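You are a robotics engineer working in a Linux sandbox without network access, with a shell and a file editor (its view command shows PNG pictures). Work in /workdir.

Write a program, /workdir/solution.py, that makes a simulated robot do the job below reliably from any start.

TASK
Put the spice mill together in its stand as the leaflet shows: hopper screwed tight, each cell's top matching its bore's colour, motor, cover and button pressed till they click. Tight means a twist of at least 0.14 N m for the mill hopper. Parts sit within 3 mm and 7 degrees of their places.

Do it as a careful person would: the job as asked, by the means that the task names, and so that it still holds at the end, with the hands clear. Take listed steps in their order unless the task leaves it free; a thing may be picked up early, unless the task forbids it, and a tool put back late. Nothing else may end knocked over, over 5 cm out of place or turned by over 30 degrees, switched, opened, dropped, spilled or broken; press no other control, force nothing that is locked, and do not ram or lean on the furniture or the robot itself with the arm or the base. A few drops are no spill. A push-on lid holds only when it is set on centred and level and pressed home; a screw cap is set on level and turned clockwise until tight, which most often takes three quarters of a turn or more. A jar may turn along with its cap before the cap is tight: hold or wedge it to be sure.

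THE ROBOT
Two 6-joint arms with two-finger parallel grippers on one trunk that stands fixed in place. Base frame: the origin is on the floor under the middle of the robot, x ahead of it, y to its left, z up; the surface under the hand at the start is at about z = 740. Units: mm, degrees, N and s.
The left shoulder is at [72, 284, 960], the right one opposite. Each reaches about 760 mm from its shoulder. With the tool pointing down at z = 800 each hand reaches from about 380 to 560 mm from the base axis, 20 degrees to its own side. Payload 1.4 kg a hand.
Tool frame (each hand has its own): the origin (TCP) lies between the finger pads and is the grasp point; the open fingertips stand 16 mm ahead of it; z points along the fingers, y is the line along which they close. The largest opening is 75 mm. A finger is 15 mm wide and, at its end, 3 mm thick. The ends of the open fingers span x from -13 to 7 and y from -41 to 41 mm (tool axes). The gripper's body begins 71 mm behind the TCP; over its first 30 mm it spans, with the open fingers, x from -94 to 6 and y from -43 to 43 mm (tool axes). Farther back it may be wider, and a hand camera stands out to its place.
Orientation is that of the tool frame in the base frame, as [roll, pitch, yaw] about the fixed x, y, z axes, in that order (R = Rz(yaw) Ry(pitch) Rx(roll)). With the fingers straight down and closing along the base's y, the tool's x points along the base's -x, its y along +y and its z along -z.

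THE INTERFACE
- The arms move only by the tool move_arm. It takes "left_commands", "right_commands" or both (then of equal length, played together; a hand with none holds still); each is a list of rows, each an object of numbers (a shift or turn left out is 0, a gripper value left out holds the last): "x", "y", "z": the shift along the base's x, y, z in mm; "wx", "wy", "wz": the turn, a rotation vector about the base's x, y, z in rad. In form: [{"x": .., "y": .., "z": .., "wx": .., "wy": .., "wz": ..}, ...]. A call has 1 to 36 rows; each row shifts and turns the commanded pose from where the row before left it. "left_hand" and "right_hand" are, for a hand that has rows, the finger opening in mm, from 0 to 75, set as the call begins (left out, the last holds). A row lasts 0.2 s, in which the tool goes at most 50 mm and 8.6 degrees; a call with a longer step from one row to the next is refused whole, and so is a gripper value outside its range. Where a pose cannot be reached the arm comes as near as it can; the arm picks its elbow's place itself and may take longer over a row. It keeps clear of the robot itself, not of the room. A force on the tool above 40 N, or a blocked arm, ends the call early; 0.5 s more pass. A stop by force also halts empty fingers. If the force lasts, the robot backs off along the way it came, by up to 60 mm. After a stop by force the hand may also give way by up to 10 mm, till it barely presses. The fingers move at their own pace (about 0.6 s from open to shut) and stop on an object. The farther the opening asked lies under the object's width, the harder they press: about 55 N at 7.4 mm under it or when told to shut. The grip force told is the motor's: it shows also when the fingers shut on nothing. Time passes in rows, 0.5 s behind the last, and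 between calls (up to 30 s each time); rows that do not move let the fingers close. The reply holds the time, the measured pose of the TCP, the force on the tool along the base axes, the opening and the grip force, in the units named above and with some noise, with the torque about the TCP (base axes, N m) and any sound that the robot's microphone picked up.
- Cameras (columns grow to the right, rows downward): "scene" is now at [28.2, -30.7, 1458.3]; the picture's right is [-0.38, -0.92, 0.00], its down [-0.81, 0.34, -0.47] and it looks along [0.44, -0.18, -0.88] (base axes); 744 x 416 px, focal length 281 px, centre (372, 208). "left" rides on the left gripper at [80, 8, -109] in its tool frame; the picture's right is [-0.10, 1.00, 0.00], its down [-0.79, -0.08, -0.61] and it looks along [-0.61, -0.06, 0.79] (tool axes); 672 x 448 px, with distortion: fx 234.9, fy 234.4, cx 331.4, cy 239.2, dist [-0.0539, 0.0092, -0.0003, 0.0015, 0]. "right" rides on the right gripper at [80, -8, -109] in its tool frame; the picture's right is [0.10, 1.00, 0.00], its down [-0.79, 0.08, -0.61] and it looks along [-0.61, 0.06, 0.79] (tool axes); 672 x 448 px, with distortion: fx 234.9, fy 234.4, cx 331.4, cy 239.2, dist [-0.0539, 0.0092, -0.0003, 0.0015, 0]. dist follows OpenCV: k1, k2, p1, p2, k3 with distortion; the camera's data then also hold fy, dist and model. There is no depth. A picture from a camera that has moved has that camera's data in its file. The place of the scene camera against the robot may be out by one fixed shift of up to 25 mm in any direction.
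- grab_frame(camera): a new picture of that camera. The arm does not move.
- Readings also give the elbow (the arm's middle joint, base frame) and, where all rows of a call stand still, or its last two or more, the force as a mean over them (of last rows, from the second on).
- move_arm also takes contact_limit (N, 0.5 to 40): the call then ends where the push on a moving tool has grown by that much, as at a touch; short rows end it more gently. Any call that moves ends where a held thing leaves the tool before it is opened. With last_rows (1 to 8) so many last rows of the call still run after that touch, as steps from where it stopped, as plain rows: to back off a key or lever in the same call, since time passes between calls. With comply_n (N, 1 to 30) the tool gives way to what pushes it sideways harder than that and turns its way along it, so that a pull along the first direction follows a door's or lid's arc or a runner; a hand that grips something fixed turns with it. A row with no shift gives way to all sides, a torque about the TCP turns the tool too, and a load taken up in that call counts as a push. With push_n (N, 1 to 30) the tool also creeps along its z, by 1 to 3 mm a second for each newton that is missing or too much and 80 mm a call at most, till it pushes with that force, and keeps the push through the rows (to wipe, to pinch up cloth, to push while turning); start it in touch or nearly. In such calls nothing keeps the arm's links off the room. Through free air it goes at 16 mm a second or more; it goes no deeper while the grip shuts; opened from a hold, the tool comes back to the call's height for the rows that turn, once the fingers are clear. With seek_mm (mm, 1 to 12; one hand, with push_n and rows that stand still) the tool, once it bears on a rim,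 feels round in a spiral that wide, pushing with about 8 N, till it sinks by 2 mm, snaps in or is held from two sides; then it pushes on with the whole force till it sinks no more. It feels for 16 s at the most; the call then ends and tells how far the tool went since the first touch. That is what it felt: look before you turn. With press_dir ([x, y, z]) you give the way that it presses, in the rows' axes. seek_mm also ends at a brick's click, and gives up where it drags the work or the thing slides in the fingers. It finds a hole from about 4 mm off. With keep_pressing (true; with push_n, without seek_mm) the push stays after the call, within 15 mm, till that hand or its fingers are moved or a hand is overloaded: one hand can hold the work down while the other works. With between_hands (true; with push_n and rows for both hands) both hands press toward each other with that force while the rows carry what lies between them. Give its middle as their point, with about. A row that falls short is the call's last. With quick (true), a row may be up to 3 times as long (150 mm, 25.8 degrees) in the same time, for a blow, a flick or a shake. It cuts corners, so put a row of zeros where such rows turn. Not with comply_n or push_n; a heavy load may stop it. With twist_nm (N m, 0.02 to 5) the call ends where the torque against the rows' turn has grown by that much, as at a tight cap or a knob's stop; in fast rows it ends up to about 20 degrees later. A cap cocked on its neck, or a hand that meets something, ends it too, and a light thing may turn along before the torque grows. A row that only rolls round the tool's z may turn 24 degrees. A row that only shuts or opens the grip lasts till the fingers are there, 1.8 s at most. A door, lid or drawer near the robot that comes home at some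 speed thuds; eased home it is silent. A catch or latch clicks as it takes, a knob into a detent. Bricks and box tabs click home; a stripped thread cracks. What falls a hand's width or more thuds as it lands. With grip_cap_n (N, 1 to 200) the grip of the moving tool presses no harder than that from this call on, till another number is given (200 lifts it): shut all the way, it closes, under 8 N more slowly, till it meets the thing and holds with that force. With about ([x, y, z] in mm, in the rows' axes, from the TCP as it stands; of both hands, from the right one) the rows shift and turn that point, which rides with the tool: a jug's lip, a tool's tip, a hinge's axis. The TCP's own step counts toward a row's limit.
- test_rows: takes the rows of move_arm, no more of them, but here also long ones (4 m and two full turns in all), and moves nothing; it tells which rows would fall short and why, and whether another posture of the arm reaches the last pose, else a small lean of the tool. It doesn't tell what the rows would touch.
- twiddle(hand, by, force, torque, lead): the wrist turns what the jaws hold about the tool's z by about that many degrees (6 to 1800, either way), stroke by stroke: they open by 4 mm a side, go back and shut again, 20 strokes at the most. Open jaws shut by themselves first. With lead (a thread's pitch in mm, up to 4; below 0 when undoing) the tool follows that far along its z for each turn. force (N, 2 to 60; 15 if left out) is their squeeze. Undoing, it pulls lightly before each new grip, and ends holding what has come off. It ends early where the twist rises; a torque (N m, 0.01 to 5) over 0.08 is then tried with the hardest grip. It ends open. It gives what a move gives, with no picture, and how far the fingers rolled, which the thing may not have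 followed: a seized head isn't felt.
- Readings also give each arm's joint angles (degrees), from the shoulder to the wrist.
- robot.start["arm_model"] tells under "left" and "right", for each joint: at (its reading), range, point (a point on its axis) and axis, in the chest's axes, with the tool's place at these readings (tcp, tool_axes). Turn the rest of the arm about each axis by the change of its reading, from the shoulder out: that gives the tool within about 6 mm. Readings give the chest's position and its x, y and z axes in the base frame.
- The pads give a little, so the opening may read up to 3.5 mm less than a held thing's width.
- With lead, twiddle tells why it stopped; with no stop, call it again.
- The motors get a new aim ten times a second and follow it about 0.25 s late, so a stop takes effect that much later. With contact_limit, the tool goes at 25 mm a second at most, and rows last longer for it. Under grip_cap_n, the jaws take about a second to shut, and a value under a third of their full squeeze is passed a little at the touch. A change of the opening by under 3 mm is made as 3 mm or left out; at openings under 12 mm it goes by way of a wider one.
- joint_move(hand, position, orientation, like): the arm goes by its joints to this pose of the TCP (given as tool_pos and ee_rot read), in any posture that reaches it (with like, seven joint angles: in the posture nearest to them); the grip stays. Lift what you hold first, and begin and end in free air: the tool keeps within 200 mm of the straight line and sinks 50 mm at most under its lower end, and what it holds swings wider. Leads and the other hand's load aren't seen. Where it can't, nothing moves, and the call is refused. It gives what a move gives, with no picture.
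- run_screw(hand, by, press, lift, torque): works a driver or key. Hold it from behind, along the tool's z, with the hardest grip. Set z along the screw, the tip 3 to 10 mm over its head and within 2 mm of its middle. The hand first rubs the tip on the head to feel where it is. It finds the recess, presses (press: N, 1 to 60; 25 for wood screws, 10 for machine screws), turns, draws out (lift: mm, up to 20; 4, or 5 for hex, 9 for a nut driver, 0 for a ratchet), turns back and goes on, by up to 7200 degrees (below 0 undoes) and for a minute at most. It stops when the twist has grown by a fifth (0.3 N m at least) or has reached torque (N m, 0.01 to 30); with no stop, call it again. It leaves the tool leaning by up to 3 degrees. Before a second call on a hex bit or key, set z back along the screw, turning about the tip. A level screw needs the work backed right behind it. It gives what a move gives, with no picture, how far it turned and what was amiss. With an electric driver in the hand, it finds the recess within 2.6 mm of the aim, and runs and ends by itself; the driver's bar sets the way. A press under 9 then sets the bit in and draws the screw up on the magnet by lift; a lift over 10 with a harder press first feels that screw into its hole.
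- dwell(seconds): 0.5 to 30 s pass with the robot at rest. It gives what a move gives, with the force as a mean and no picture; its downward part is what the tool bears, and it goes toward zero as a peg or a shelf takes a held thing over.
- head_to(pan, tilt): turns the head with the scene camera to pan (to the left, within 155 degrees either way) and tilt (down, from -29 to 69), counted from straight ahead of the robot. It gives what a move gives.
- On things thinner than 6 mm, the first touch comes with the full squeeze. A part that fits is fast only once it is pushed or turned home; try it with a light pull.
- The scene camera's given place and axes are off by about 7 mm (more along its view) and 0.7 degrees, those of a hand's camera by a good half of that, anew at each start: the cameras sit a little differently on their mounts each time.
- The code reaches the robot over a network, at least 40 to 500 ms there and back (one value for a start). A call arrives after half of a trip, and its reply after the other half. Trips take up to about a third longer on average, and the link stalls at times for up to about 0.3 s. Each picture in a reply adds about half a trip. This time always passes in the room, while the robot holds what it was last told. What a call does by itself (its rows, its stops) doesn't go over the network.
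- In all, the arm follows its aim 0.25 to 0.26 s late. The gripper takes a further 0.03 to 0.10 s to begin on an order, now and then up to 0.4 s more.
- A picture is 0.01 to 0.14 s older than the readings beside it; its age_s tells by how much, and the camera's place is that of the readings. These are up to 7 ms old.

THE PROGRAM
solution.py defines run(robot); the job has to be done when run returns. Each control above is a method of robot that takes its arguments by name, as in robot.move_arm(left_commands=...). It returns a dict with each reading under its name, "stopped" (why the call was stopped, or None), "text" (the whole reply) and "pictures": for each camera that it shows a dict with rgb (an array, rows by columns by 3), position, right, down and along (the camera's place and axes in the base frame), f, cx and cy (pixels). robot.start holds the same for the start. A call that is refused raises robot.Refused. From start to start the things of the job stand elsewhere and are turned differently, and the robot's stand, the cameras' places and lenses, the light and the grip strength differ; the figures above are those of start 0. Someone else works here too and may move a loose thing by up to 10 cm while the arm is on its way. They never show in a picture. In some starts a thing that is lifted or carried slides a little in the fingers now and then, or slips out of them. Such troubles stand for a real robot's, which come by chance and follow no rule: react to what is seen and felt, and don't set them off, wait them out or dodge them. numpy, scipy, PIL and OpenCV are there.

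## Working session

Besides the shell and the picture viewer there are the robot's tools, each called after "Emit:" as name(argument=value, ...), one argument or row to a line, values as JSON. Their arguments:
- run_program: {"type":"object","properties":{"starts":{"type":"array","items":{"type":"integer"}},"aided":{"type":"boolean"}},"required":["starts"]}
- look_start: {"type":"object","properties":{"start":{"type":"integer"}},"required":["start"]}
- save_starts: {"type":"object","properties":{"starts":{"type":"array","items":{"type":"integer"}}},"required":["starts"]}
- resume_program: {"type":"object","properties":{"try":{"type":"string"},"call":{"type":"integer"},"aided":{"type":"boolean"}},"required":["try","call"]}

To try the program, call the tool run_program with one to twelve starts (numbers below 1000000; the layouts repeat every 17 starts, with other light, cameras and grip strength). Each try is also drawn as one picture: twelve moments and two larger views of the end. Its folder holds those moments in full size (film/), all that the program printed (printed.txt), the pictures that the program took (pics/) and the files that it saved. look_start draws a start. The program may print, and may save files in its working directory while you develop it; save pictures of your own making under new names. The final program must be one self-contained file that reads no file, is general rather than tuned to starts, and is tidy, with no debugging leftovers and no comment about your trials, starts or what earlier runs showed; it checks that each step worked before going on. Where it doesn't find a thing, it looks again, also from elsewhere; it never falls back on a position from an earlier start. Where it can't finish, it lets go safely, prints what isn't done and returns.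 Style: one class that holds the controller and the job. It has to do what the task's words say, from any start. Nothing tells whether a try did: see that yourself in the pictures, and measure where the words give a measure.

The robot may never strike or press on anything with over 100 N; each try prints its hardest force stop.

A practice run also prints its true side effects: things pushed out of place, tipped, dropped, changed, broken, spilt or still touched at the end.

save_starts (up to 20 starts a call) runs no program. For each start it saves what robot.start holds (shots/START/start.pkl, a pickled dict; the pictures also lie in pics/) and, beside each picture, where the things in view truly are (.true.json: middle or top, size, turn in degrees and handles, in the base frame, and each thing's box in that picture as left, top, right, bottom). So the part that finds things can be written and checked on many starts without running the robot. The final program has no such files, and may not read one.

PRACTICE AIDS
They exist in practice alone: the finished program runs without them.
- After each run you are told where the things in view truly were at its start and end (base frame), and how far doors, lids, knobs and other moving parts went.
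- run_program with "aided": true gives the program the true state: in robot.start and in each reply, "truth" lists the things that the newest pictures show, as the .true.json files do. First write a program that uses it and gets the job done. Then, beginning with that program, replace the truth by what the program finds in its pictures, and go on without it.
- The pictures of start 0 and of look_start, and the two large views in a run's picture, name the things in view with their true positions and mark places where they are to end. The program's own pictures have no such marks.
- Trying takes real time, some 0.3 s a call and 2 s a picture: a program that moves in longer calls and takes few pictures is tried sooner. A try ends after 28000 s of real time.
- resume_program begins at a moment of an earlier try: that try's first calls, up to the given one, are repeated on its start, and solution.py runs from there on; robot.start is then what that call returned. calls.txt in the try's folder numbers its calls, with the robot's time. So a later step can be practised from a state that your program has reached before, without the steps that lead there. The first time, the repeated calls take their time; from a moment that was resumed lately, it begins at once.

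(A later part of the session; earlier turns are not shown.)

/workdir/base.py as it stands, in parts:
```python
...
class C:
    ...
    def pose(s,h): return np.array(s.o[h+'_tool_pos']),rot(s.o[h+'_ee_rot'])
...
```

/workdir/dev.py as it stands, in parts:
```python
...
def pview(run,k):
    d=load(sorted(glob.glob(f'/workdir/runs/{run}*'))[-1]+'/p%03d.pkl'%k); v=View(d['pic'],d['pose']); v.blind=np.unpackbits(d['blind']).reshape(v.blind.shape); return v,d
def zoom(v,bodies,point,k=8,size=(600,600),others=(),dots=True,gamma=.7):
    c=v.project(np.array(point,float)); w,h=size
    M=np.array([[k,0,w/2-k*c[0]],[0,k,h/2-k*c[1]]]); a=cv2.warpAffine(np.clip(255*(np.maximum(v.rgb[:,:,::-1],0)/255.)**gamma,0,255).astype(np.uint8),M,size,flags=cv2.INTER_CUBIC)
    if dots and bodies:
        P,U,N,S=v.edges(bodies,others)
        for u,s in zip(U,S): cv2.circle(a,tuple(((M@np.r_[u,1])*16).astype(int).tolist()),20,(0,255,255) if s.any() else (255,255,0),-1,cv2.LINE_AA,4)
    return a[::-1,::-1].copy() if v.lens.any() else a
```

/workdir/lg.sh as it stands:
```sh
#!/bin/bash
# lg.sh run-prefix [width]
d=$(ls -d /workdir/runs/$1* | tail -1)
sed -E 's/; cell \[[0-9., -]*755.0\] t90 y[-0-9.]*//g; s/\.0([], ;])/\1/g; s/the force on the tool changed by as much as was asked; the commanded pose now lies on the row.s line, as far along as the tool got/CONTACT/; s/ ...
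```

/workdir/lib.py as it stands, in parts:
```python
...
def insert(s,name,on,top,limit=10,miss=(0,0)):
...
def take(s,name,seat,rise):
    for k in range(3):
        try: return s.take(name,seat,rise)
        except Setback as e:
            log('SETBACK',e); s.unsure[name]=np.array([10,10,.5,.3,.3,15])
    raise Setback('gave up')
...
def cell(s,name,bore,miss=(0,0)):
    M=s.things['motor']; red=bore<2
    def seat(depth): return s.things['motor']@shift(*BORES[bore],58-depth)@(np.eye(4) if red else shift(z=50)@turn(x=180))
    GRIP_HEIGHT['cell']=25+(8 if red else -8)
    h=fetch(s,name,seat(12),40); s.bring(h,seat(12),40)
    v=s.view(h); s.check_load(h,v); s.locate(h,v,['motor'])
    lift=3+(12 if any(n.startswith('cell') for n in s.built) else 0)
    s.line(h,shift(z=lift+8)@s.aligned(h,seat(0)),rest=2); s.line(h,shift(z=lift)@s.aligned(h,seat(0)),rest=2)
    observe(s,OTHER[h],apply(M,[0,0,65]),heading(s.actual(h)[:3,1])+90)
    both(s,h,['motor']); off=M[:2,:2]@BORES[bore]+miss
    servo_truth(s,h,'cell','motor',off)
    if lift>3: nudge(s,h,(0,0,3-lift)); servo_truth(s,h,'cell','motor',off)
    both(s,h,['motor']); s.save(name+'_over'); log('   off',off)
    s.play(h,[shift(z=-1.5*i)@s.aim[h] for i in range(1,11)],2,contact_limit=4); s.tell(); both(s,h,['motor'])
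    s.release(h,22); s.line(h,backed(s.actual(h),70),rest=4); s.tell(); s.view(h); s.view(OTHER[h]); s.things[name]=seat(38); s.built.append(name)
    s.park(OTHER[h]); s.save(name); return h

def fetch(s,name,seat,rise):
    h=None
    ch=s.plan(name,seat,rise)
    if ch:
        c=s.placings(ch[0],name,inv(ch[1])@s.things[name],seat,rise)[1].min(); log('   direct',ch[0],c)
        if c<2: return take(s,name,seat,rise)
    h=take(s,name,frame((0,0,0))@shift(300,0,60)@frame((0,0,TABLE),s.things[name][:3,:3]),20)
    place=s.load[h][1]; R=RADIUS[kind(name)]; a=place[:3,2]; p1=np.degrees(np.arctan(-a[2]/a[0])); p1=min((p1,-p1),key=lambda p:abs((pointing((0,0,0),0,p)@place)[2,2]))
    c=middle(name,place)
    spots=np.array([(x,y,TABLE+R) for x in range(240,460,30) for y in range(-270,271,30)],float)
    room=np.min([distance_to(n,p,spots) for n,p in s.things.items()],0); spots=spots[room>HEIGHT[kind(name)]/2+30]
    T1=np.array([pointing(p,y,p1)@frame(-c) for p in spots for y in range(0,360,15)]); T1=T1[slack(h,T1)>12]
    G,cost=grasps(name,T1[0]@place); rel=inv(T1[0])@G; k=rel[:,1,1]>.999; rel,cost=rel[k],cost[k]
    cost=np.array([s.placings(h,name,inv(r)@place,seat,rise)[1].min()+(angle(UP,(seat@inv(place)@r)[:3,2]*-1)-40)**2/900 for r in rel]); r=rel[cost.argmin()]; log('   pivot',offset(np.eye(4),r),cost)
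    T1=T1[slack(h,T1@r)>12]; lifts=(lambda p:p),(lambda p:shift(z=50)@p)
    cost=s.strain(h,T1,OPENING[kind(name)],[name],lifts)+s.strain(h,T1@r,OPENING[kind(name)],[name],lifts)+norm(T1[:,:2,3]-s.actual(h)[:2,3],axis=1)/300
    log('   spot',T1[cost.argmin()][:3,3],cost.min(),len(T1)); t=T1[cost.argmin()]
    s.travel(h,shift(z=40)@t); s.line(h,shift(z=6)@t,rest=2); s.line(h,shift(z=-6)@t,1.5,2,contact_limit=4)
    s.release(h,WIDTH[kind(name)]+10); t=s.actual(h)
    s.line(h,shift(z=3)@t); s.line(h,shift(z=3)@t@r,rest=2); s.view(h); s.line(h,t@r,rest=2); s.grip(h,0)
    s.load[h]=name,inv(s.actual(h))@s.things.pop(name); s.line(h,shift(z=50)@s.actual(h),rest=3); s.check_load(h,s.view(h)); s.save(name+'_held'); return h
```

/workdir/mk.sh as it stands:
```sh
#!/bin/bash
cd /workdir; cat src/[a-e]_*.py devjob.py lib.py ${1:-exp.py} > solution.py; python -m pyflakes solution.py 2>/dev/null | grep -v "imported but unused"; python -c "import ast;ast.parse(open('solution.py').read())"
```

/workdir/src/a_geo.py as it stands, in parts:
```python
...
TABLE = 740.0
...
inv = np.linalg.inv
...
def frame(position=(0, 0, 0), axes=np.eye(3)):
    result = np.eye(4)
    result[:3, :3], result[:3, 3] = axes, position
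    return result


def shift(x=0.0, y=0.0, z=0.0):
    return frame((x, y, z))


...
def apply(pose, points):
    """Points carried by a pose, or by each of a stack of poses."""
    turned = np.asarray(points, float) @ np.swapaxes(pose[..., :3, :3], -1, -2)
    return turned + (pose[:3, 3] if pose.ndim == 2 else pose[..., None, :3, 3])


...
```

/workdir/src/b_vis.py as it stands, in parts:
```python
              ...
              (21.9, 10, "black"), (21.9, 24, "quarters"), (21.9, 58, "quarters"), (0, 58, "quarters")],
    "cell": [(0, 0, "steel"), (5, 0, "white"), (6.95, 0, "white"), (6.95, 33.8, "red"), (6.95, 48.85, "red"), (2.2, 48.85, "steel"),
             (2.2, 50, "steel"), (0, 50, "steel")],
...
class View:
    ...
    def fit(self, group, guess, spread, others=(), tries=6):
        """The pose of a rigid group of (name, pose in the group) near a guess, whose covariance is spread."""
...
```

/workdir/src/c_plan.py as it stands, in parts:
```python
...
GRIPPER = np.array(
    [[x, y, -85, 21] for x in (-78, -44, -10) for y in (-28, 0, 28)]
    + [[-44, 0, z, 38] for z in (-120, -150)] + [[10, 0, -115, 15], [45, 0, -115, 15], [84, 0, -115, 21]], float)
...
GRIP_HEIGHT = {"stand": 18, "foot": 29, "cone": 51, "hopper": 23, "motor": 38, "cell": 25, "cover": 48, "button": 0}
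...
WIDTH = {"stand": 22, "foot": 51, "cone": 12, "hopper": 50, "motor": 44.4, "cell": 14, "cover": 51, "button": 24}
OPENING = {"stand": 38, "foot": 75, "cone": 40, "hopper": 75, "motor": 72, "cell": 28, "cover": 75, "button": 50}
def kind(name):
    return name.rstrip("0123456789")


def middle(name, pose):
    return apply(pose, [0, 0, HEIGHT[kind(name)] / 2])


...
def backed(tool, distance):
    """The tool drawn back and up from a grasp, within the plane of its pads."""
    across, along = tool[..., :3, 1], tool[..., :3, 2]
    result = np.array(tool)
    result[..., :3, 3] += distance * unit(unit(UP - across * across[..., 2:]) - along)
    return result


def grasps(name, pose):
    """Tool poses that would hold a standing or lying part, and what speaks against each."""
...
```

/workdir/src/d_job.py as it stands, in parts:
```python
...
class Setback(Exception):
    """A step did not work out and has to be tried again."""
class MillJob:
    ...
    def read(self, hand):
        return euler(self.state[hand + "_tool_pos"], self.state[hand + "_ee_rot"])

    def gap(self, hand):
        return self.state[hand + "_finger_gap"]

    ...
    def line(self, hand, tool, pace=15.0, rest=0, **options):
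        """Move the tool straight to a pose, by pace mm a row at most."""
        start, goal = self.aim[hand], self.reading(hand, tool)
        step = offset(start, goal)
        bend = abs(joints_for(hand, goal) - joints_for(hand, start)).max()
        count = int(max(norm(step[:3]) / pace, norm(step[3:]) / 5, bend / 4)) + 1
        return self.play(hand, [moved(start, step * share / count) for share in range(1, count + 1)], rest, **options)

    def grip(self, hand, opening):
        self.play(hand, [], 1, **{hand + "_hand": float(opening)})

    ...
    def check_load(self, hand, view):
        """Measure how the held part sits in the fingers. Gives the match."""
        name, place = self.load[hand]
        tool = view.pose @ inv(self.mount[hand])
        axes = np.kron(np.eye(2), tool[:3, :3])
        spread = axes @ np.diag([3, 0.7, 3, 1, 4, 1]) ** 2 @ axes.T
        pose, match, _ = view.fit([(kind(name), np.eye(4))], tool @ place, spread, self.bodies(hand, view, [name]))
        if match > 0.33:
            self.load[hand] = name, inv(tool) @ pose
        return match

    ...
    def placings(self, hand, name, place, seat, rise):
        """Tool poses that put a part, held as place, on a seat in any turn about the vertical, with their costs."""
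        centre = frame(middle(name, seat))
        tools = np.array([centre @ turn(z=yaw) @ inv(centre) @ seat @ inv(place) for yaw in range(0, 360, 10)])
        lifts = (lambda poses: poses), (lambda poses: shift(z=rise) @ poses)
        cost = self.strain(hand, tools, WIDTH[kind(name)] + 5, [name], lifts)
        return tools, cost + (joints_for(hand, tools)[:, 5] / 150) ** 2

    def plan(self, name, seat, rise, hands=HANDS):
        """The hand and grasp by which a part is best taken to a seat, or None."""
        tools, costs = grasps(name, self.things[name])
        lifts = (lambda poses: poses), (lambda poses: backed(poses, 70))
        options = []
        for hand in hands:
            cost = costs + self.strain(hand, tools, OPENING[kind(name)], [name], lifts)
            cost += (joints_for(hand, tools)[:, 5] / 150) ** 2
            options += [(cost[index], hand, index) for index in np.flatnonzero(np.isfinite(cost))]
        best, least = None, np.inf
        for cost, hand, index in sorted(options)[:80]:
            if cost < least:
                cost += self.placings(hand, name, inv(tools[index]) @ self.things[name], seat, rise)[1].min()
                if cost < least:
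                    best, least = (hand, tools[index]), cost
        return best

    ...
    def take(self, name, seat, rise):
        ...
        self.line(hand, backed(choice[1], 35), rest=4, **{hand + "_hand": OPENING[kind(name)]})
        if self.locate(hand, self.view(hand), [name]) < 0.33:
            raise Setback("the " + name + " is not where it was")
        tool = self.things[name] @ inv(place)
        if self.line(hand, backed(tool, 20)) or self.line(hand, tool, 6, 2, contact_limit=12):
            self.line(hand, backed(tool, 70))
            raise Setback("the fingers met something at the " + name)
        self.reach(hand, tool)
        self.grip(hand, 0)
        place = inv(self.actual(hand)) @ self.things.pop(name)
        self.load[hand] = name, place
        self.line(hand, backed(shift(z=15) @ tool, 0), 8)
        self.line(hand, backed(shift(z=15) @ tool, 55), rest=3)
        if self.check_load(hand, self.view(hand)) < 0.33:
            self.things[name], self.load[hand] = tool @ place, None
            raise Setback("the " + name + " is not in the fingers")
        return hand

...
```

Emit:
resume_program(
  try="018_start10",
  call=264,
  aided=true,
)

```text
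start 10: the program ran to its end; ended at 471 s after 15 calls; force stops 0; side effects: ml cell is still touched; picture: runs/020_start10/film.png
truly, at the start (base frame, mm): mill stand middle [470.0, 41.0, 751.0], turned 109.0 degrees; mill foot middle [566.0, 154.0, 762.0], turned -81.0 degrees; grinding cone middle [678.0, 6.0, 773.0], turned -16.0 degrees; battery cell middle [446.0, -65.0, 755.0], turned -85.0 degrees; battery cell middle [449.0, -98.0, 755.0], turned -85.0 degrees; battery cell middle [452.0, -132.0, 755.0], turned -85.0 degrees; battery cell middle [454.0, -166.0, 755.0], turned -85.0 degrees; mill hopper middle [569.0, -117.0, 760.0], turned 89.0 degrees; motor unit middle [608.0, 11.0, 769.0], turned 109.0 degrees; mill cover middle [595.0, -222.0, 765.0], turned -119.0 degrees; mill button middle [344.0, -121.0, 747.0], turned 76.0 degrees; drive spindle middle [450.0, -483.0, 777.0], turned -90.0 degrees; food pusher middle [450.0, -619.0, 767.0], turned -90.0 degrees; paddle knob middle [450.0, -550.0, 748.0], turned 180.0 degrees; whipping paddle middle [480.0, -385.0, 769.0], turned -75.0 degrees; processor base middle [575.0, -571.0, 807.0], turned -90.0 degrees
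truly, at the end (base frame, mm): mill stand middle [327.0, 31.0, 751.0], turned 100.0 degrees; mill foot middle [326.0, 31.0, 770.0], turned -134.0 degrees; grinding cone middle [326.0, 32.0, 793.0], turned -71.0 degrees; battery cell middle [447.0, -66.0, 821.0], turned -86.0 degrees; battery cell middle [450.0, -100.0, 755.0], turned -87.0 degrees; battery cell middle [453.0, -134.0, 755.0], turned -87.0 degrees; battery cell middle [455.0, -167.0, 755.0], turned -87.0 degrees; mill hopper middle [326.0, 31.0, 804.0], turned -130.0 degrees; motor unit middle [326.0, 31.0, 846.0], turned 93.0 degrees; mill cover middle [595.0, -222.0, 765.0], turned -119.0 degrees; mill button middle [344.0, -121.0, 747.0], turned 76.0 degrees; cell rest middle [452.0, -117.0, 747.0], turned -87.0 degrees; whipping paddle middle [480.0, -385.0, 769.0], turned -75.0 degrees; processor lid middle [650.0, -365.0, 765.0], turned 180.0 degrees; spice mill leaflet middle [839.0, 0.0, 873.0], turned -90.0 degrees; drive spindle middle [450.0, -483.0, 777.0], turned -90.0 degrees

  File "solution.py", line 990, in cell
    h=fetch(s,name,seat(12),40); s.bring(h,seat(12),40)
                                 ~~~~~~~^^^^^^^^^^^^^^^
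  File "solution.py", line 819, in bring
    raise Setback("no way to set the " + name + " down")
<run_path>.Setback: no way to set the cell0 down
```

```bash
cd /workdir && ./lg.sh 020 300 | grep -v grab | sed -E 's/stand \[327, 31, 751\] t0 y100; //; s/cone \[[^;]*; //; s/foot \[[^;]*; //' | grep -vE "^#.*\{'(left|right)': 3\}" | head -75
```

```text
#265 t451  {'right': 4} [432.7 -72.5 832] [-179.9 -0.5 120.5] F[0.2 1 -0.2] T[0.03 0.02 0] g74.9/0.0
   direct right 0.5186907640008519
#266 t452  {'right': 1, 'right_hand': 75.0} [432.7 -72.5 832] [-180 -0.5 120.5] F[-0.03 0.09 -1] T[-0.03 -0.02 -0.02] g74.9/0.0
#267 t455.9  {'right': 15} [452.5 -58 835.2] [179.8 0.2 -175.5] F[-2.15 -1.33 -0.21] T[0.04 -0.02 -0.01] g74.9/0.1
   locate ['cell0'] m 0.72 moved [-0.2 -2.8  0. ] axis [57.   5.4  0. ] truth [446, -65, 755] tilt 90 yaw -85 est-truth [-0.2 -2.8  0. ] err [ 2.2 -6.7 -1.3 -0.2 -0.  -0.3]
#269 t458.5  {'right': 7, 'right_hand': 28} [450.5 -61.7 801.2] [179.9 0 -174.9] F[-0.08 -0.04 0.12] T[0 0.03 0.03] g27.4/0.1
   locate ['cell0'] m 0.75 moved [ 0.7 -0.9 -0. ] axis [57.1  5.2 -0. ] truth [446, -65, 755] tilt 90 yaw -85 est-truth [ 0.5 -3.7  0. ] err [ 1.4 -5.8 -1.2 -0.2 -0.2 -0.3]
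#271 t460.1  {'right': 2} [451.8 -63.5 785.9] [179.9 0 -175] F[-1.2 -0.3 0.4] T[-0.03 0.01 0.01] g27.4/0.0
#272 t462  {'right': 6, 'contact_limit': 12} [452.2 -63.2 766.9] [179.8 0.1 -175] F[0.12 -0.01 0.76] T[0.01 0 -0.03] g27.4/0.0
#276 t467.1  {'right': 1, 'right_hand': 0.0} [451.9 -62.4 765.9] [179.9 -0.3 -174.6] F[0.9 0.4 -0.04] T[0.01 0 -0.03] g12.9/51.0
#277 t468.2  {'right': 2} [452.6 -64.3 777.2] [179.9 -0.3 -174.8] F[0.7 0.6 0.5] T[0 0.01 -0.02] g12.9/51.7
#278 t470.3  {'right': 7} [452.9 -63.8 832.4] [179.9 -0.2 -174.8] F[1.33 0.83 -0.25] T[0.01 -0.01 -0.02] g12.9/50.7
   load cell0 m 0.68 change [ 2.6 -0.5 -3.2 -0.   7.4 -0.3] axis [56.6  5.2 -7.3] truth [447, -66, 821] tilt 90 yaw -86 est-truth [-2.1 -4.8  3.6]
Traceback (most recent call last):
  File "solution.py", line 899, in run
    try: script(s)
         ~~~~~~^^^
  File "solution.py", line 1028, in script
    cell(s,'cell0',0)
    ~~~~^^^^^^^^^^^^^
  File "solution.py", line 990, in cell
    h=fetch(s,name,seat(12),40); s.bring(h,seat(12),40)
                                 ~~~~~~~^^^^^^^^^^^^^^^
  File "solution.py", line 819, in bring
    raise Setback("no way to set the " + name + " down")
<run_path>.Setback: no way to set the cell0 down
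```

```bash
cd /workdir && cat > tmp/z.py <<'EOF'
import sys; sys.path.insert(0,'/workdir')
from dev import *
I=[]
v,d=pview('020',2); tool=v.pose@inv(d['mount']); H=tool@d['load'][1]
H,m,c=v.fit([('cell',np.eye(4))],H,np.diag([3,3,3,.1,.1,1.])**2); print(m,middle('cell',H),np.degrees(H[:3,2]))
I+= [zoom(v,[('cell',H)],middle('cell',H),7,(500,750),dots=f) for f in (0,1)]
v,d=pview('018',6); H=d['things']['cell1']; H,m,c=v.fit([('cell',np.eye(4))],H,np.diag([3,3,3,.3,.3,3.])**2); print(m,middle('cell',H),np.degrees(H[:3,2]))
I+= [zoom(v,[('cell',H)],middle('cell',H),9,(750,750),dots=f)for f in (1,)]
cv2.imwrite('tmp/a.png',np.hstack(I))
EOF
python tmp/z.py
```

```text
0.6392597977421143 [447.71 -70.16 818.98] [57.05  5.27 -0.  ]
0.7160889317004276 [ 449.85 -101.59  754.93] [57.12  4.55  0.05]
```

View /workdir/tmp/a.png

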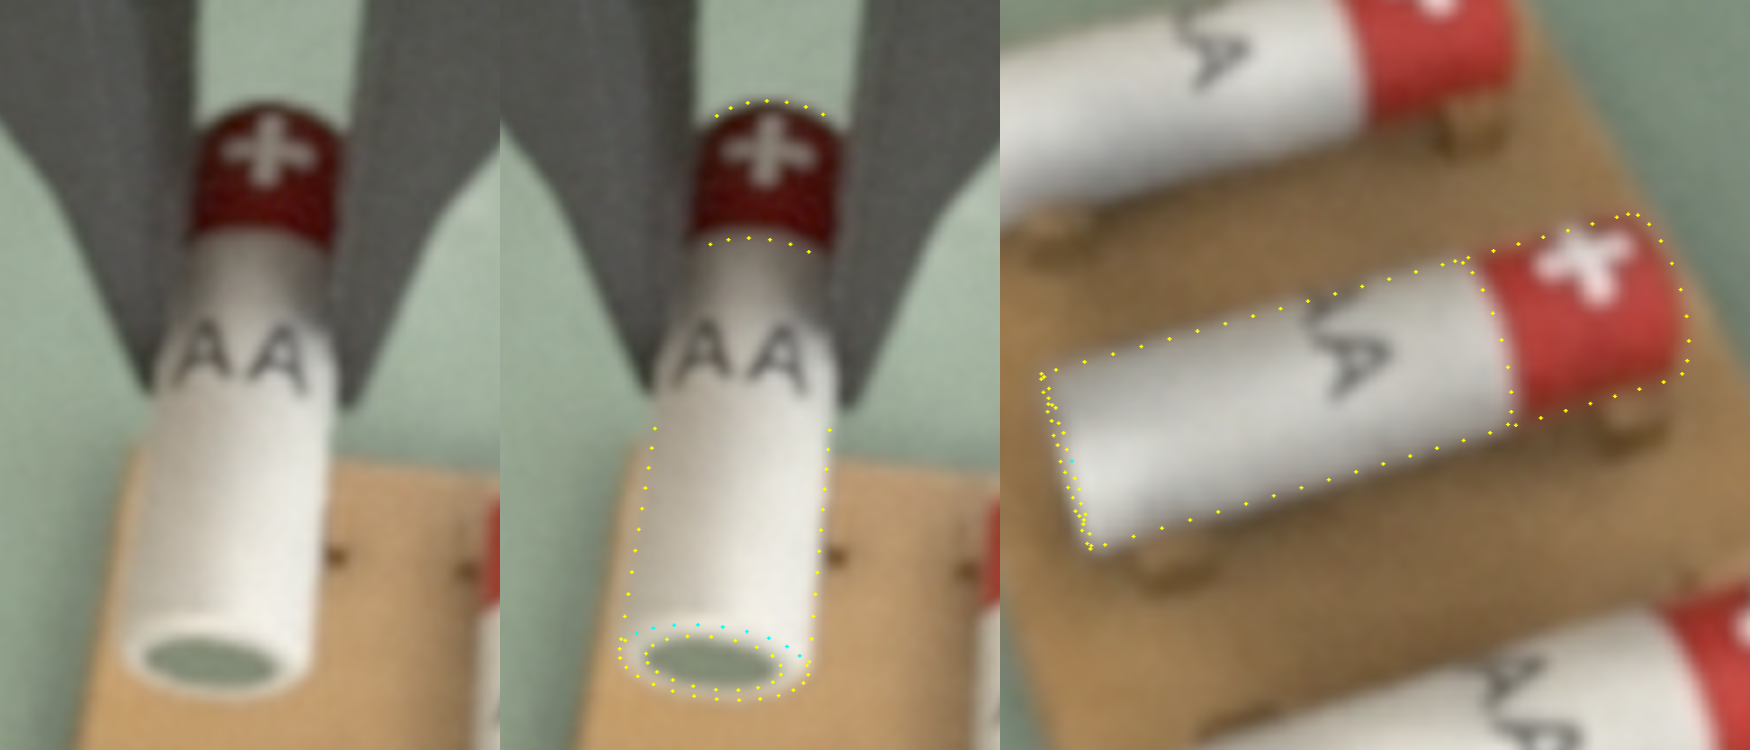

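```bash
cd /workdir && sed -i 's/(6.95, 33.8, "red")/(6.95, 34.6, "red")/' src/b_vis.py && sed -i 's/np.diag(\[3, 0.7, 3, 1, 4, 1\])/np.diag([1.5, 0.7, 1.5, 0.5, 0.5, 0.5])/' src/d_job.py && sed -i 's/        if c<2: return take/        if c<2 and (seat@inv(s.things[name])@ch[1])[2,2]<-.25: return take/' lib.py && ./mk.sh; cat > lq.sh <<'EOF'
#!/bin/bash
/workdir/lg.sh $1 ${2:-300} | grep -v grab | sed -E 's/stand \[32[67], 3[12], 751\] t0 y[0-9]*; //; s/cone \[[^;]*; //; s/foot \[[^;]*; //' | grep -vE "^#.*\{'(left|right)': 3\}"
EOF
chmod +x lq.sh
```

```text
(no output)
```

Emit:
resume_program(
  try="018_start10",
  call=264,
  aided=true,
)

```text
start 10: the program ran to its end; ended at 505 s after 35 calls; force stops 0; side effects: none; picture: runs/021_start10/film.png
truly, at the start (base frame, mm): mill stand middle [470.0, 41.0, 751.0], turned 109.0 degrees; mill foot middle [566.0, 154.0, 762.0], turned -81.0 degrees; grinding cone middle [678.0, 6.0, 773.0], turned -16.0 degrees; battery cell middle [446.0, -65.0, 755.0], turned -85.0 degrees; battery cell middle [449.0, -98.0, 755.0], turned -85.0 degrees; battery cell middle [452.0, -132.0, 755.0], turned -85.0 degrees; battery cell middle [454.0, -166.0, 755.0], turned -85.0 degrees; mill hopper middle [569.0, -117.0, 760.0], turned 89.0 degrees; motor unit middle [608.0, 11.0, 769.0], turned 109.0 degrees; mill cover middle [595.0, -222.0, 765.0], turned -119.0 degrees; mill button middle [344.0, -121.0, 747.0], turned 76.0 degrees; drive spindle middle [450.0, -483.0, 777.0], turned -90.0 degrees; food pusher middle [450.0, -619.0, 767.0], turned -90.0 degrees; paddle knob middle [450.0, -550.0, 748.0], turned 180.0 degrees; whipping paddle middle [480.0, -385.0, 769.0], turned -75.0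 degrees; processor base middle [575.0, -571.0, 807.0], turned -90.0 degrees
truly, at the end (base frame, mm): mill stand middle [327.0, 31.0, 751.0], turned 100.0 degrees; mill foot middle [326.0, 31.0, 770.0], turned -134.0 degrees; grinding cone middle [326.0, 32.0, 793.0], turned -71.0 degrees; battery cell middle [240.0, -267.0, 755.0], turned -91.0 degrees; battery cell middle [240.0, -301.0, 755.0], turned -91.0 degrees; battery cell middle [240.0, -335.0, 755.0], turned -91.0 degrees; battery cell middle [239.0, -369.0, 755.0], turned -91.0 degrees; mill hopper middle [326.0, 31.0, 804.0], turned -130.0 degrees; motor unit middle [326.0, 31.0, 846.0], turned 93.0 degrees; mill cover middle [595.0, -222.0, 765.0], turned -119.0 degrees; mill button middle [344.0, -121.0, 747.0], turned 76.0 degrees; cell rest middle [240.0, -318.0, 747.0], turned -91.0 degrees
saved cell0_held 289;  843, in f
    o=getattr(s.r,name)(**k); s.n+=1
           ~~~~~~~~~~~~^^
Refused: row 1 steps farther than a row can; nothing moved
```

```bash
cd /workdir && ./lq.sh 021 260 | sed -n '10,70p'
```

```text
#275 t465.8  {'right': 1, 'right_hand': 0.0} [453.6 -61.7 765.2] [-180 -0.3 -174.3] F[-0.77 -0.84 0.79] T[-0.01 0.03 0.01] g19.8/51.2
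#276 t466.9  {'right': 2} [453.9 -63.2 774.3] [179.9 -0.1 -174.5] F[1.5 0.7 -1.2] T[0.05 -0.02 -0.02] g19.8/51.1
#277 t469  {'right': 7} [453.8 -63.9 829.6] [179.9 -0.2 -174.6] F[0.26 0.42 -2.05] T[0.12 -0.04 0] g19.8/51.1
   load cell0 m 0.73 change [ 0.5  0.2  0.6  0.   0.3 -0. ] axis [57.1  5.2 -0.2] truth [447, -66, 818] tilt 90 yaw -86 est-truth [-0.5 -4.2  0.7]
   pivot [-5.4  0.2  0.7  0.  50.2 -0.1] [0.  0.1 0.5 1.  1.8 3.3 inf inf inf inf inf]
   spot [ 248.7 -270.2  758.4] inf 291
#279 t473.7  {'right': 16} [248.8 -266.6 796] [180 0.3 179.7] F[0.5 0.9 -2.8] T[0.05 0.01 0.02] g19.4/50.7
#280 t475.4  {'right': 5} [248.6 -267 763] [180 0.5 179.8] F[0.83 0.43 11.63] T[-0.01 -0.15 -0.03] g19.8/50.9
#281 t476.5  {'right': 11, 'contact_limit': 4} [248.7 -266.6 763.5] [180 0.4 179.8] F[0.7 0 4] T[0.07 0 -0.01] g19.8/51.1 stopped in row 2 (right hand): CONTACT
#282 t478  {'right': 1, 'right_hand': 24.0} [248.7 -266.3 763.8] [180 0.4 179.8] F[0.44 0.17 1.06] T[0.02 0 -0.01] g23.6/0.0
#283 t478.9  {'right': 1} [247.9 -266.3 766.6] [179.9 0.4 179.9] F[1 0.1 -0.3] T[-0.03 -0.02 -0.03] g23.6/0.0
#284 t482.8  {'right': 16} [252.9 -266.4 777] [179 -51 -179.9] F[7.82 -0.44 18.13] T[0.15 -2.16 -0.08] g23.6/0.0
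#287 t485.6  {'right': 1, 'right_hand': 0.0} [250.8 -266.1 778.9] [178.6 -52.1 -179.9] F[7.93 0.53 19.99] T[0.07 -2.27 0.09] g0.0/39.5
#288 t487.9  {'right': 8} [248.6 -266.3 826] [178.4 -52 -179.6] F[0.59 0.08 -0.58] T[0 -0.05 0.01] g0.0/39.6
   load cell0 m 0.12 change [0. 0. 0. 0. 0. 0.] axis [57.3 -0.3  0.2] truth [240, -267, 755] tilt 90 yaw -91 est-truth [-1.9 -5.1 44. ]
SAVED cell0_held call 289
#290 t493  {'right': 19} [283.6 42.5 940.4] [-179.7 36.6 -170.3] F[-0.04 -0.03 -0.11] T[-0.02 0.01 0.01] g0.0/39.1
   load cell0 m 0.03 change [0. 0. 0. 0. 0. 0.] axis [ 0.4  0.4 57.3] truth [240, -267, 755] tilt 90 yaw -91 est-truth [ 75.1 305.9 172.4]
   locate ['motor'] m 0.65 moved [-0.2 -0.7 -0. ] axis [-0.1 -0.1 57.3] truth [326, 31, 846] tilt 0 yaw 93 est-truth [-0.2 -0.7 -0. ] err [ 3.1 -5.9 -3.2 -0.8  0.5 -0.1]
#292 t495.2  {'right': 4} [282.6 40.4 925.3] [179.3 37.6 -170.9] F[0.37 1.29 -0.02] T[0 0.01 0.01] g0.0/39.1
   observe 1.9606412844149772 26.978861741577433
#294 t502.6  {'left': 26} [306.1 148.8 911.7] [-178.6 38.3 100.1] F[0.61 -0.38 0] T[0 0.03 0.02] g74.9/0.0
   load cell0 m 0.38 change [-2.6 -0.3 -1.3  0.  -0.  -0. ] axis [ 0.4  0.2 57.3] truth [240, -267, 755] tilt 90 yaw -91 est-truth [ 76.1 305.7 150.9]
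   locate ['motor'] m 0.64 moved [ 0.  -0.1 -0.1] axis [-0.1 -0.1 57.3] truth [326, 31, 846] tilt 0 yaw 93 est-truth [-0.2 -0.7 -0.1] err [ 3.1 -5.8 -3.  -0.8  0.5 -0.1]
   locate ['motor'] m 0.66 moved [ 1.4  0.8 -0.1] axis [-0.1 -0.  57.3] truth [326, 31, 846] tilt 0 yaw 93 est-truth [ 1.2  0.1 -0.2] err [-2.4  1.   2.3 -1.2 -0.9  0.5]
   truth miss [ 77.2 306. ] 90 0
Traceback (most recent call last):
  File "solution.py", line 899, in run
    try: script(s)
         ~~~~~~^^^
  File "solution.py", line 1028, in script
    cell(s,'cell0',0)
    ~~~~^^^^^^^^^^^^^
  File "solution.py", line 996, in cell
    servo_truth(s,h,'cell','motor',off)
    ~~~~~~~~~~~^^^^^^^^^^^^^^^^^^^^^^^^
  File "solution.py", line 975, in servo_truth
    nudge(s,h,np.r_[d*0.8,0])
    ~~~~~^^^^^^^^^^^^^^^^^^^^
  File "solution.py", line 965, in nudge
    goal=shift(*d)@s.read(h); s.play(h,[shift(*d)@s.aim[h]],2)
                              ~~~~~~^^^^^^^^^^^^^^^^^^^^^^^^^^
  File "solution.py", line 585, in play
    stopped = self.call("move_arm", **{hand + "": rows[first:first + 36]}, **options)
  File "solution.py", line 576, in call
    self.state = getattr(self.robot, control)(**arguments)
                 ~~~~~~~~~~~~~~~~~~~~~~~~~~~~^^^^^^^^^^^^^
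  File "solution.py", line 843, in f
    o=getattr(s.r,name)(**k); s.n+=1
Refused: row 1 steps farther than a row can; nothing moved
```

```bash
cd /workdir && python - <<'EOF'
s=open('lib.py').read()
s=s.replace("GRIP_HEIGHT['cell']=25+(8 if red else -8)","GRIP_HEIGHT['cell']=25+(0 if red else -5)")
s=s.replace("    G,cost=grasps(name,T1[0]@place);","    if kind(name)=='cell': GRIP_HEIGHT['cell']=36\n    G,cost=grasps(name,T1[0]@place);")
s=s.replace("k=rel[:,1,1]>.999;","k=(rel[:,1,1]>.999)&(apply(G,GRIPPER[:,:3])[:,:,2]-GRIPPER[:,3]>TABLE+8).all(1);")
s=s.replace("t=T1[cost.argmin()]\n","t=T1[cost.argmin()]; assert cost.min()<50\n")
open('lib.py','w').write(s)
s=open('src/d_job.py').read()
s=s.replace("""        self.grip(hand, 0)
        place = inv""","""        self.grip(hand, 0)
        if abs(self.gap(hand) + 0.8 - WIDTH[kind(name)]) > 2.5:
            self.grip(hand, OPENING[kind(name)])
            self.line(hand, backed(tool, 70))
            raise Setback("the fingers did not close on the " + name)
        place = inv""")
open('src/d_job.py','w').write(s)
EOF
./mk.sh
```

```text
(no output)
```

Emit:
resume_program(
  try="018_start10",
  call=264,
  aided=true,
)

```text
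start 10: the program ran to its end; ended at 451 s after 1 calls; force stops 0; side effects: none; picture: runs/022_start10/film.png
truly, at the start (base frame, mm): mill stand middle [470.0, 41.0, 751.0], turned 109.0 degrees; mill foot middle [566.0, 154.0, 762.0], turned -81.0 degrees; grinding cone middle [678.0, 6.0, 773.0], turned -16.0 degrees; battery cell middle [446.0, -65.0, 755.0], turned -85.0 degrees; battery cell middle [449.0, -98.0, 755.0], turned -85.0 degrees; battery cell middle [452.0, -132.0, 755.0], turned -85.0 degrees; battery cell middle [454.0, -166.0, 755.0], turned -85.0 degrees; mill hopper middle [569.0, -117.0, 760.0], turned 89.0 degrees; motor unit middle [608.0, 11.0, 769.0], turned 109.0 degrees; mill cover middle [595.0, -222.0, 765.0], turned -119.0 degrees; mill button middle [344.0, -121.0, 747.0], turned 76.0 degrees; drive spindle middle [450.0, -483.0, 777.0], turned -90.0 degrees; food pusher middle [450.0, -619.0, 767.0], turned -90.0 degrees; paddle knob middle [450.0, -550.0, 748.0], turned 180.0 degrees; whipping paddle middle [480.0, -385.0, 769.0], turned -75.0 degrees; processor base middle [575.0, -571.0, 807.0], turned -90.0 degrees
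truly, at the end (base frame, mm): mill stand middle [327.0, 31.0, 751.0], turned 100.0 degrees; mill foot middle [326.0, 31.0, 770.0], turned -134.0 degrees; battery cell middle [446.0, -65.0, 755.0], turned -85.0 degrees; battery cell middle [449.0, -99.0, 755.0], turned -85.0 degrees; battery cell middle [453.0, -133.0, 755.0], turned -85.0 degrees; battery cell middle [455.0, -166.0, 755.0], turned -85.0 degrees; mill hopper middle [326.0, 31.0, 804.0], turned -130.0 degrees; motor unit middle [326.0, 31.0, 846.0], turned 93.0 degrees; mill cover middle [595.0, -222.0, 765.0], turned -119.0 degrees; mill button middle [344.0, -121.0, 747.0], turned 76.0 degrees; cell rest middle [451.0, -116.0, 747.0], turned -85.0 degrees; processor lid middle [650.0, -365.0, 765.0], turned 180.0 degrees; spice mill leaflet middle [839.0, 0.0, 873.0], turned -90.0 degrees; drive spindle middle [450.0, -483.0, 777.0], turned -90.0 degrees
4, in cell
    h=fetch(s,name,seat(12),40); s.bring(h,seat(12),40)
  File "solution.py", line 1013, in fetch
    h=take(s,name,frame((0,0,0))@shift(300,0,60)@frame((0,0,TABLE),s.things[name][:3,:3]),20)
  File "solution.py", line 940, in take
    raise Setback('gave up')
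<run_path>.Setback: gave up
```

```bash
cd /workdir && ./lq.sh 022 260 | sed -n '10,62p'
```

```text
  File "solution.py", line 1033, in script
    cell(s,'cell0',0)
    ~~~~^^^^^^^^^^^^^
  File "solution.py", line 994, in cell
    h=fetch(s,name,seat(12),40); s.bring(h,seat(12),40)
  File "solution.py", line 1013, in fetch
    h=take(s,name,frame((0,0,0))@shift(300,0,60)@frame((0,0,TABLE),s.things[name][:3,:3]),20)
  File "solution.py", line 940, in take
    raise Setback('gave up')
<run_path>.Setback: gave up
```

```bash
cd /workdir && python - <<'EOF'
s=open('lib.py').read()
s=s.replace("h=take(s,name,frame((0,0,0))@shift(300,0,60)@frame((0,0,TABLE),s.things[name][:3,:3]),20)","h=take(s,name,None,20)")
open('lib.py','w').write(s)
s=open('src/d_job.py').read()
s=s.replace("                cost += self.placings(hand, name, inv(tools[index]) @ self.things[name], seat, rise)[1].min()","                if seat is not None:\n                    cost += self.placings(hand, name, inv(tools[index]) @ self.things[name], seat, rise)[1].min()")
open('src/d_job.py','w').write(s)
EOF
./mk.sh
```

```text
(no output)
```

Emit:
resume_program(
  try="018_start10",
  call=264,
  aided=true,
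)

```text
start 10: the program ran to its end; ended at 646 s after 141 calls; force stops 0; side effects: none; picture: runs/023_start10/film.png
truly, at the start (base frame, mm): mill stand middle [470.0, 41.0, 751.0], turned 109.0 degrees; mill foot middle [566.0, 154.0, 762.0], turned -81.0 degrees; grinding cone middle [678.0, 6.0, 773.0], turned -16.0 degrees; battery cell middle [446.0, -65.0, 755.0], turned -85.0 degrees; battery cell middle [449.0, -98.0, 755.0], turned -85.0 degrees; battery cell middle [452.0, -132.0, 755.0], turned -85.0 degrees; battery cell middle [454.0, -166.0, 755.0], turned -85.0 degrees; mill hopper middle [569.0, -117.0, 760.0], turned 89.0 degrees; motor unit middle [608.0, 11.0, 769.0], turned 109.0 degrees; mill cover middle [595.0, -222.0, 765.0], turned -119.0 degrees; mill button middle [344.0, -121.0, 747.0], turned 76.0 degrees; drive spindle middle [450.0, -483.0, 777.0], turned -90.0 degrees; food pusher middle [450.0, -619.0, 767.0], turned -90.0 degrees; paddle knob middle [450.0, -550.0, 748.0], turned 180.0 degrees; whipping paddle middle [480.0, -385.0, 769.0], turned -75.0 degrees; processor base middle [575.0, -571.0, 807.0], turned -90.0 degrees
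truly, at the end (base frame, mm): mill stand middle [327.0, 31.0, 751.0], turned 100.0 degrees; mill foot middle [327.0, 31.0, 770.0], turned -132.0 degrees; grinding cone middle [327.0, 32.0, 793.0], turned -70.0 degrees; battery cell middle [318.0, 39.0, 870.0], turned -75.0 degrees; battery cell middle [336.0, 24.0, 870.0], turned -29.0 degrees; battery cell middle [453.0, -133.0, 755.0], turned -85.0 degrees; battery cell middle [455.0, -168.0, 755.0], turned -85.0 degrees; mill hopper middle [327.0, 31.0, 804.0], turned -128.0 degrees; motor unit middle [327.0, 31.0, 846.0], turned 94.0 degrees; mill cover middle [595.0, -222.0, 765.0], turned -119.0 degrees; mill button middle [344.0, -121.0, 747.0], turned 76.0 degrees; cell rest middle [451.0, -117.0, 747.0], turned -85.0 degrees
saved cell0_held 301; saved cell0_over 333; saved cell0 343; saved cell1_held 368; saved cell1_over 395; saved cell1 405;
```

```bash
cd /workdir && ./lq.sh 023 260 | sed -n '10,66p'
```

```text
#275 t465.8  {'right': 1, 'right_hand': 0.0} [445.5 -61.2 765] [179.5 -0.5 -174.1] F[0.27 0.18 2.49] T[0 -0.02 -0.01] g12.9/51.3
#276 t466.9  {'right': 2} [444 -64.9 775.6] [179.8 -0.2 -174.4] F[1.8 1.5 -0.2] T[0.01 -0.02 0.01] g12.9/50.9
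#277 t468.4  {'right': 7} [444.7 -65.4 822] [179.8 -0.2 -174.4] F[1.1 -0.8 -0.6] T[0.02 -0.03 -0.03] g0.0/35 stopped in row 4 (right hand): the held thing left the tool; the commanded pose is now the measured one
   load cell0 m 0.28 change [0. 0. 0. 0. 0. 0.] axis [57.1  5.2  0.2] truth [444, -66, 755] tilt 90 yaw -85 est-truth [ 1.9 -6.8 56.9]
SETBACK the cell0 is not in the fingers
#279 t470.2  {'right': 1, 'right_hand': 75.0} [444.4 -65.3 821.9] [179.8 -0.3 -174.4] F[-0.49 -0.03 0.14] T[-0.02 -0.01 -0.02] g74.9/0.0
#280 t471.9  {'right': 5} [445.8 -64 834.6] [179.8 -0.2 -174.3] F[0.12 0.17 -0.11] T[-0.03 -0.02 -0.04] g74.9/0.0
   locate ['cell0'] m 0.76 moved [-2.4  1.9 -0. ] axis [57.   5.6  0.2] truth [444, -66, 755] tilt 90 yaw -85 est-truth [ 0.4 -2.1  0.5] err [ 1.4 -6.   0.6 -0.1 -0.3 -0.3]
#282 t474.5  {'right': 7, 'right_hand': 28} [442.8 -62.1 803.7] [179.8 -0.1 -174] F[0.08 0.07 0.37] T[-0.01 0.06 0.05] g27.4/0.1
   locate ['cell0'] m 0.77 moved [-0.5  0.4 -0. ] axis [57.   5.8  0.2] truth [444, -66, 755] tilt 90 yaw -85 est-truth [-0.2 -1.8  0.4] err [ 1.7 -6.3  0.8 -0.1 -0.3 -0.3]
#284 t476.1  {'right': 2} [441.4 -61.5 787.5] [179.8 -0.2 -173.9] F[-1.9 -1.9 0.7] T[-0.02 0.03 -0.01] g27.4/0.2
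#285 t478.2  {'right': 6, 'contact_limit': 12} [442.6 -60.8 768.9] [179.8 -0.1 -173.9] F[0.17 -0.2 0.37] T[-0.01 -0.01 0] g27.4/0.1
#287 t480.6  {'right': 1, 'right_hand': 0.0} [441.9 -61.6 765.7] [179.8 -0.3 -173.9] F[0.1 0.22 0.38] T[0 0 -0.02] g12.9/50.1
#289 t484  {'right': 7} [440.3 -62.1 833.2] [179.9 -0.4 -173.8] F[-0.19 0.14 -0.91] T[0 -0.03 0.02] g12.9/50.6
   load cell0 m 0.64 change [-0.4 -0.5  0.7  0.   0.  -0.2] axis [57.   6.1  0.1] truth [443, -66, 821] tilt 90 yaw -85 est-truth [-0.3 -2.7  1.2]
   pivot [-16.7  -0.3   1.2   0.1  39.9  -0.3] [0.1 0.4 1.  1.8 3.4 inf inf inf inf]
   spot [ 360.4 -209.4  758.8] 3.52484896828369 388
#291 t488.3  {'right': 14} [358.6 -202 798.9] [-179.5 0 90.8] F[0.6 0.3 -0.5] T[-0.01 0.01 0.04] g12.9/50.8
#292 t490.1  {'right': 5} [358.4 -202.9 766.2] [-179.8 0 90.7] F[-0.25 0.09 0.18] T[0 0.01 0.01] g12.9/50.8
#293 t492.6  {'right': 11, 'contact_limit': 4} [358.1 -202.4 756.9] [-179.8 0 90.7] F[0.8 0.2 1.3] T[0.04 -0.01 0.05] g12.9/51.3 stopped in row 9 (right hand): CONTACT
#294 t493.7  {'right': 1, 'right_hand': 24.0} [358.7 -202.5 757.1] [-179.9 0 90.6] F[-0.54 -0.34 0.29] T[0.02 0.01 0.02] g23.9/0.1
#295 t494.6  {'right': 1} [359.2 -202.9 759] [-179.7 0 90.5] F[0.6 -0.2 -0.7] T[0.01 0 0] g23.9/0.0
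#296 t497.7  {'right': 12} [359.6 -223.1 758.5] [179.3 -39.5 90.5] F[-1.08 0.58 0.5] T[0 0.02 0.03] g23.9/0.0
#299 t500.4  {'right': 1, 'right_hand': 0.0} [360 -222.6 758.6] [179.4 -40.2 90.4] F[-0.54 -0.63 9.01] T[-1.14 -0.02 0.07] g12.9/50.5
#300 t502.5  {'right': 7} [360.7 -223.3 807.1] [179.9 -40.3 90] F[-0.14 0.04 -0.98] T[-0.02 0.02 -0.01] g12.9/51.2
   load cell0 m 0.76 change [ 1.1  2.6  0.4 -0.4 -0.   0.4] axis [  0.  -57.3   0.1] truth [362, -205, 795] tilt 91 yaw 179 est-truth [-0.  -3.8 -1.3]
SAVED cell0_held call 301
#302 t509.3  {'right': 27} [305.9 34.7 947.7] [178.6 48.5 -132.3] F[0.17 -0.23 0.4] T[-0.01 0.01 0.03] g12.9/50.5
   load cell0 m 0.71 change [-0.1 -0.6  0.1 -0.1 -0.   0.1] axis [ 1.  -0.2 57.3] truth [314, 38, 925] tilt 2 yaw -52 est-truth [ 2.9 -1.2  2.1]
   locate ['motor'] m 0.62 moved [ 0.6 -0.6 -0.1] axis [-0.1 -0.1 57.3] truth [326, 31, 846] tilt 0 yaw 93 est-truth [ 0.6 -0.6 -0.1] err [ 1.6 -5.9 -4.5 -0.8  0.4 -0.6]
#304 t511.6  {'right': 4} [306.8 32.8 934] [178.7 49.6 -132.4] F[-0.03 -0.15 0.46] T[-0.02 0.02 -0.03] g12.9/50.6
   observe 1.4423580270558636 21.514442046780232
#306 t518.5  {'left': 24} [279.5 111.7 906.8] [-179.5 39 119.7] F[0.8 -0.24 0.33] T[0.01 0.01 0] g74.9/0.1
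   load cell0 m 0.68 change [-0.  -0.1  0.1 -0.1 -0.1  0.1] axis [ 0.9 -0.2 57.3] truth [315, 38, 904] tilt 1 yaw -52 est-truth [ 2.5 -1.4 -1.4]
   locate ['motor'] m 0.57 moved [ 0.4 -0.7 -0. ] axis [-0.1 -0.1 57.3] truth [326, 31, 846] tilt 0 yaw 93 est-truth [ 1.  -1.2 -0.1] err [ 1.3 -5.4 -4.4 -0.8  0.5 -0.5]
   locate ['motor'] m 0.60 moved [ 1.   1.1 -0. ] axis [-0.2  0.  57.3] truth [326, 31, 846] tilt 0 yaw 93 est-truth [ 2.  -0.1 -0.1] err [-2.2  1.9  0.4 -0.4 -0.6  0.4]
   truth miss [2.2 1. ] 1 0
   truth miss [ 1.2 -0. ] 1 0
   truth miss [-0.8 -0. ] 1 0
   truth miss [0.2 1. ] 1 0
   load cell0 m 0.68 change [ 0.  -0.  -0.  -0.1 -0.1  0.1] axis [ 0.7 -0.4 57.3] truth [318, 39, 903] tilt 1 yaw -52 est-truth [ 2.5 -1.3 -0.6]
   locate ['motor'] m 0.60 moved [-0.6 -0.7  0.1] axis [-0.1 -0.1 57.3] truth [326, 31, 846] tilt 0 yaw 93 est-truth [ 1.5 -0.9  0. ] err [ 1.5 -5.  -4.8 -0.9  0.5 -0.1]
   locate ['motor'] m 0.60 moved [ 0.5  0.6 -0.1] axis [-0.1  0.  57.3] truth [326, 31, 846] tilt 0 yaw 93 est-truth [ 2.  -0.3 -0.1] err [-2.2  1.7  0.8 -0.2 -0.5  0.1]
SAVED cell0_over call 333
   off [-8.8  8. ]
#334 t546.6  {'right': 12, 'contact_limit': 4} [310.3 34.2 913.1] [178.8 50 -132.5] F[-0.14 0.45 0.68] T[0.02 0.02 0.03] g12.9/51.1
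TRUTH  cell [318, 39, 891] t1 y-52; hopper [326, 31, 804] t0 y-130; motor [326, 31, 846] t0 y93.0
   load cell0 m 0.63 change [ 0.7 -0.  -0.8 -0.  -0.1  0.1] axis [ 0.7 -0.4 57.3] truth [318, 39, 891] tilt 1 yaw -52 est-truth [ 1.8 -1.3 -1.7]
   locate ['motor'] m 0.56 moved [-0.6 -0.4 -0.1] axis [-0.2 -0.  57.3] truth [326, 31, 846] tilt 0 yaw 93 est-truth [ 1.4 -0.7 -0.1] err [ 1.8 -4.8 -4.5 -1.   0.5 -0. ]
   locate ['motor'] m 0.57 moved [0.3 0.5 0. ] axis [-0.2  0.1 57.3] truth [326, 31, 846] tilt 0 yaw 93 est-truth [ 1.7 -0.1 -0.1] err [-2.2  1.5  0.9 -0.1 -0.5 -0. ]
#338 t549.4  {'right': 1, 'right_hand': 22.0} [310.8 33.8 912.3] [178.8 50 -132.6] F[-0.37 -0.24 0.26] T[-0.03 0.03 0] g21.7/0.0
#339 t551.9  {'right': 9} [294.7 9.6 974.7] [178.6 49.9 -132.8] F[0.15 0.19 -0.63] T[-0.05 -0.02 -0.01] g21.7/0.0
TRUTH  cell [318, 40, 870] t0 y-77; hopper [326, 31, 804] t0 y-129; motor [326, 31, 846] t0 y93.0
#343 t557.8  {'left': 21} [133.3 537.5 1021.5] [179.2 0.5 -105.4] F[-0.2 -0.2 -0.8] T[0.04 -0.03 -0.02] g74.9/0.0
SAVED cell0 call 343
   direct right 2.8361701719811925
#344 t559.1  {'right': 1, 'right_hand': 75.0} [294.2 10.4 975.1] [178.6 50 -132.7] F[0.46 0.13 -0.26] T[0.02 0.03 -0.02] g74.9/0.0
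```

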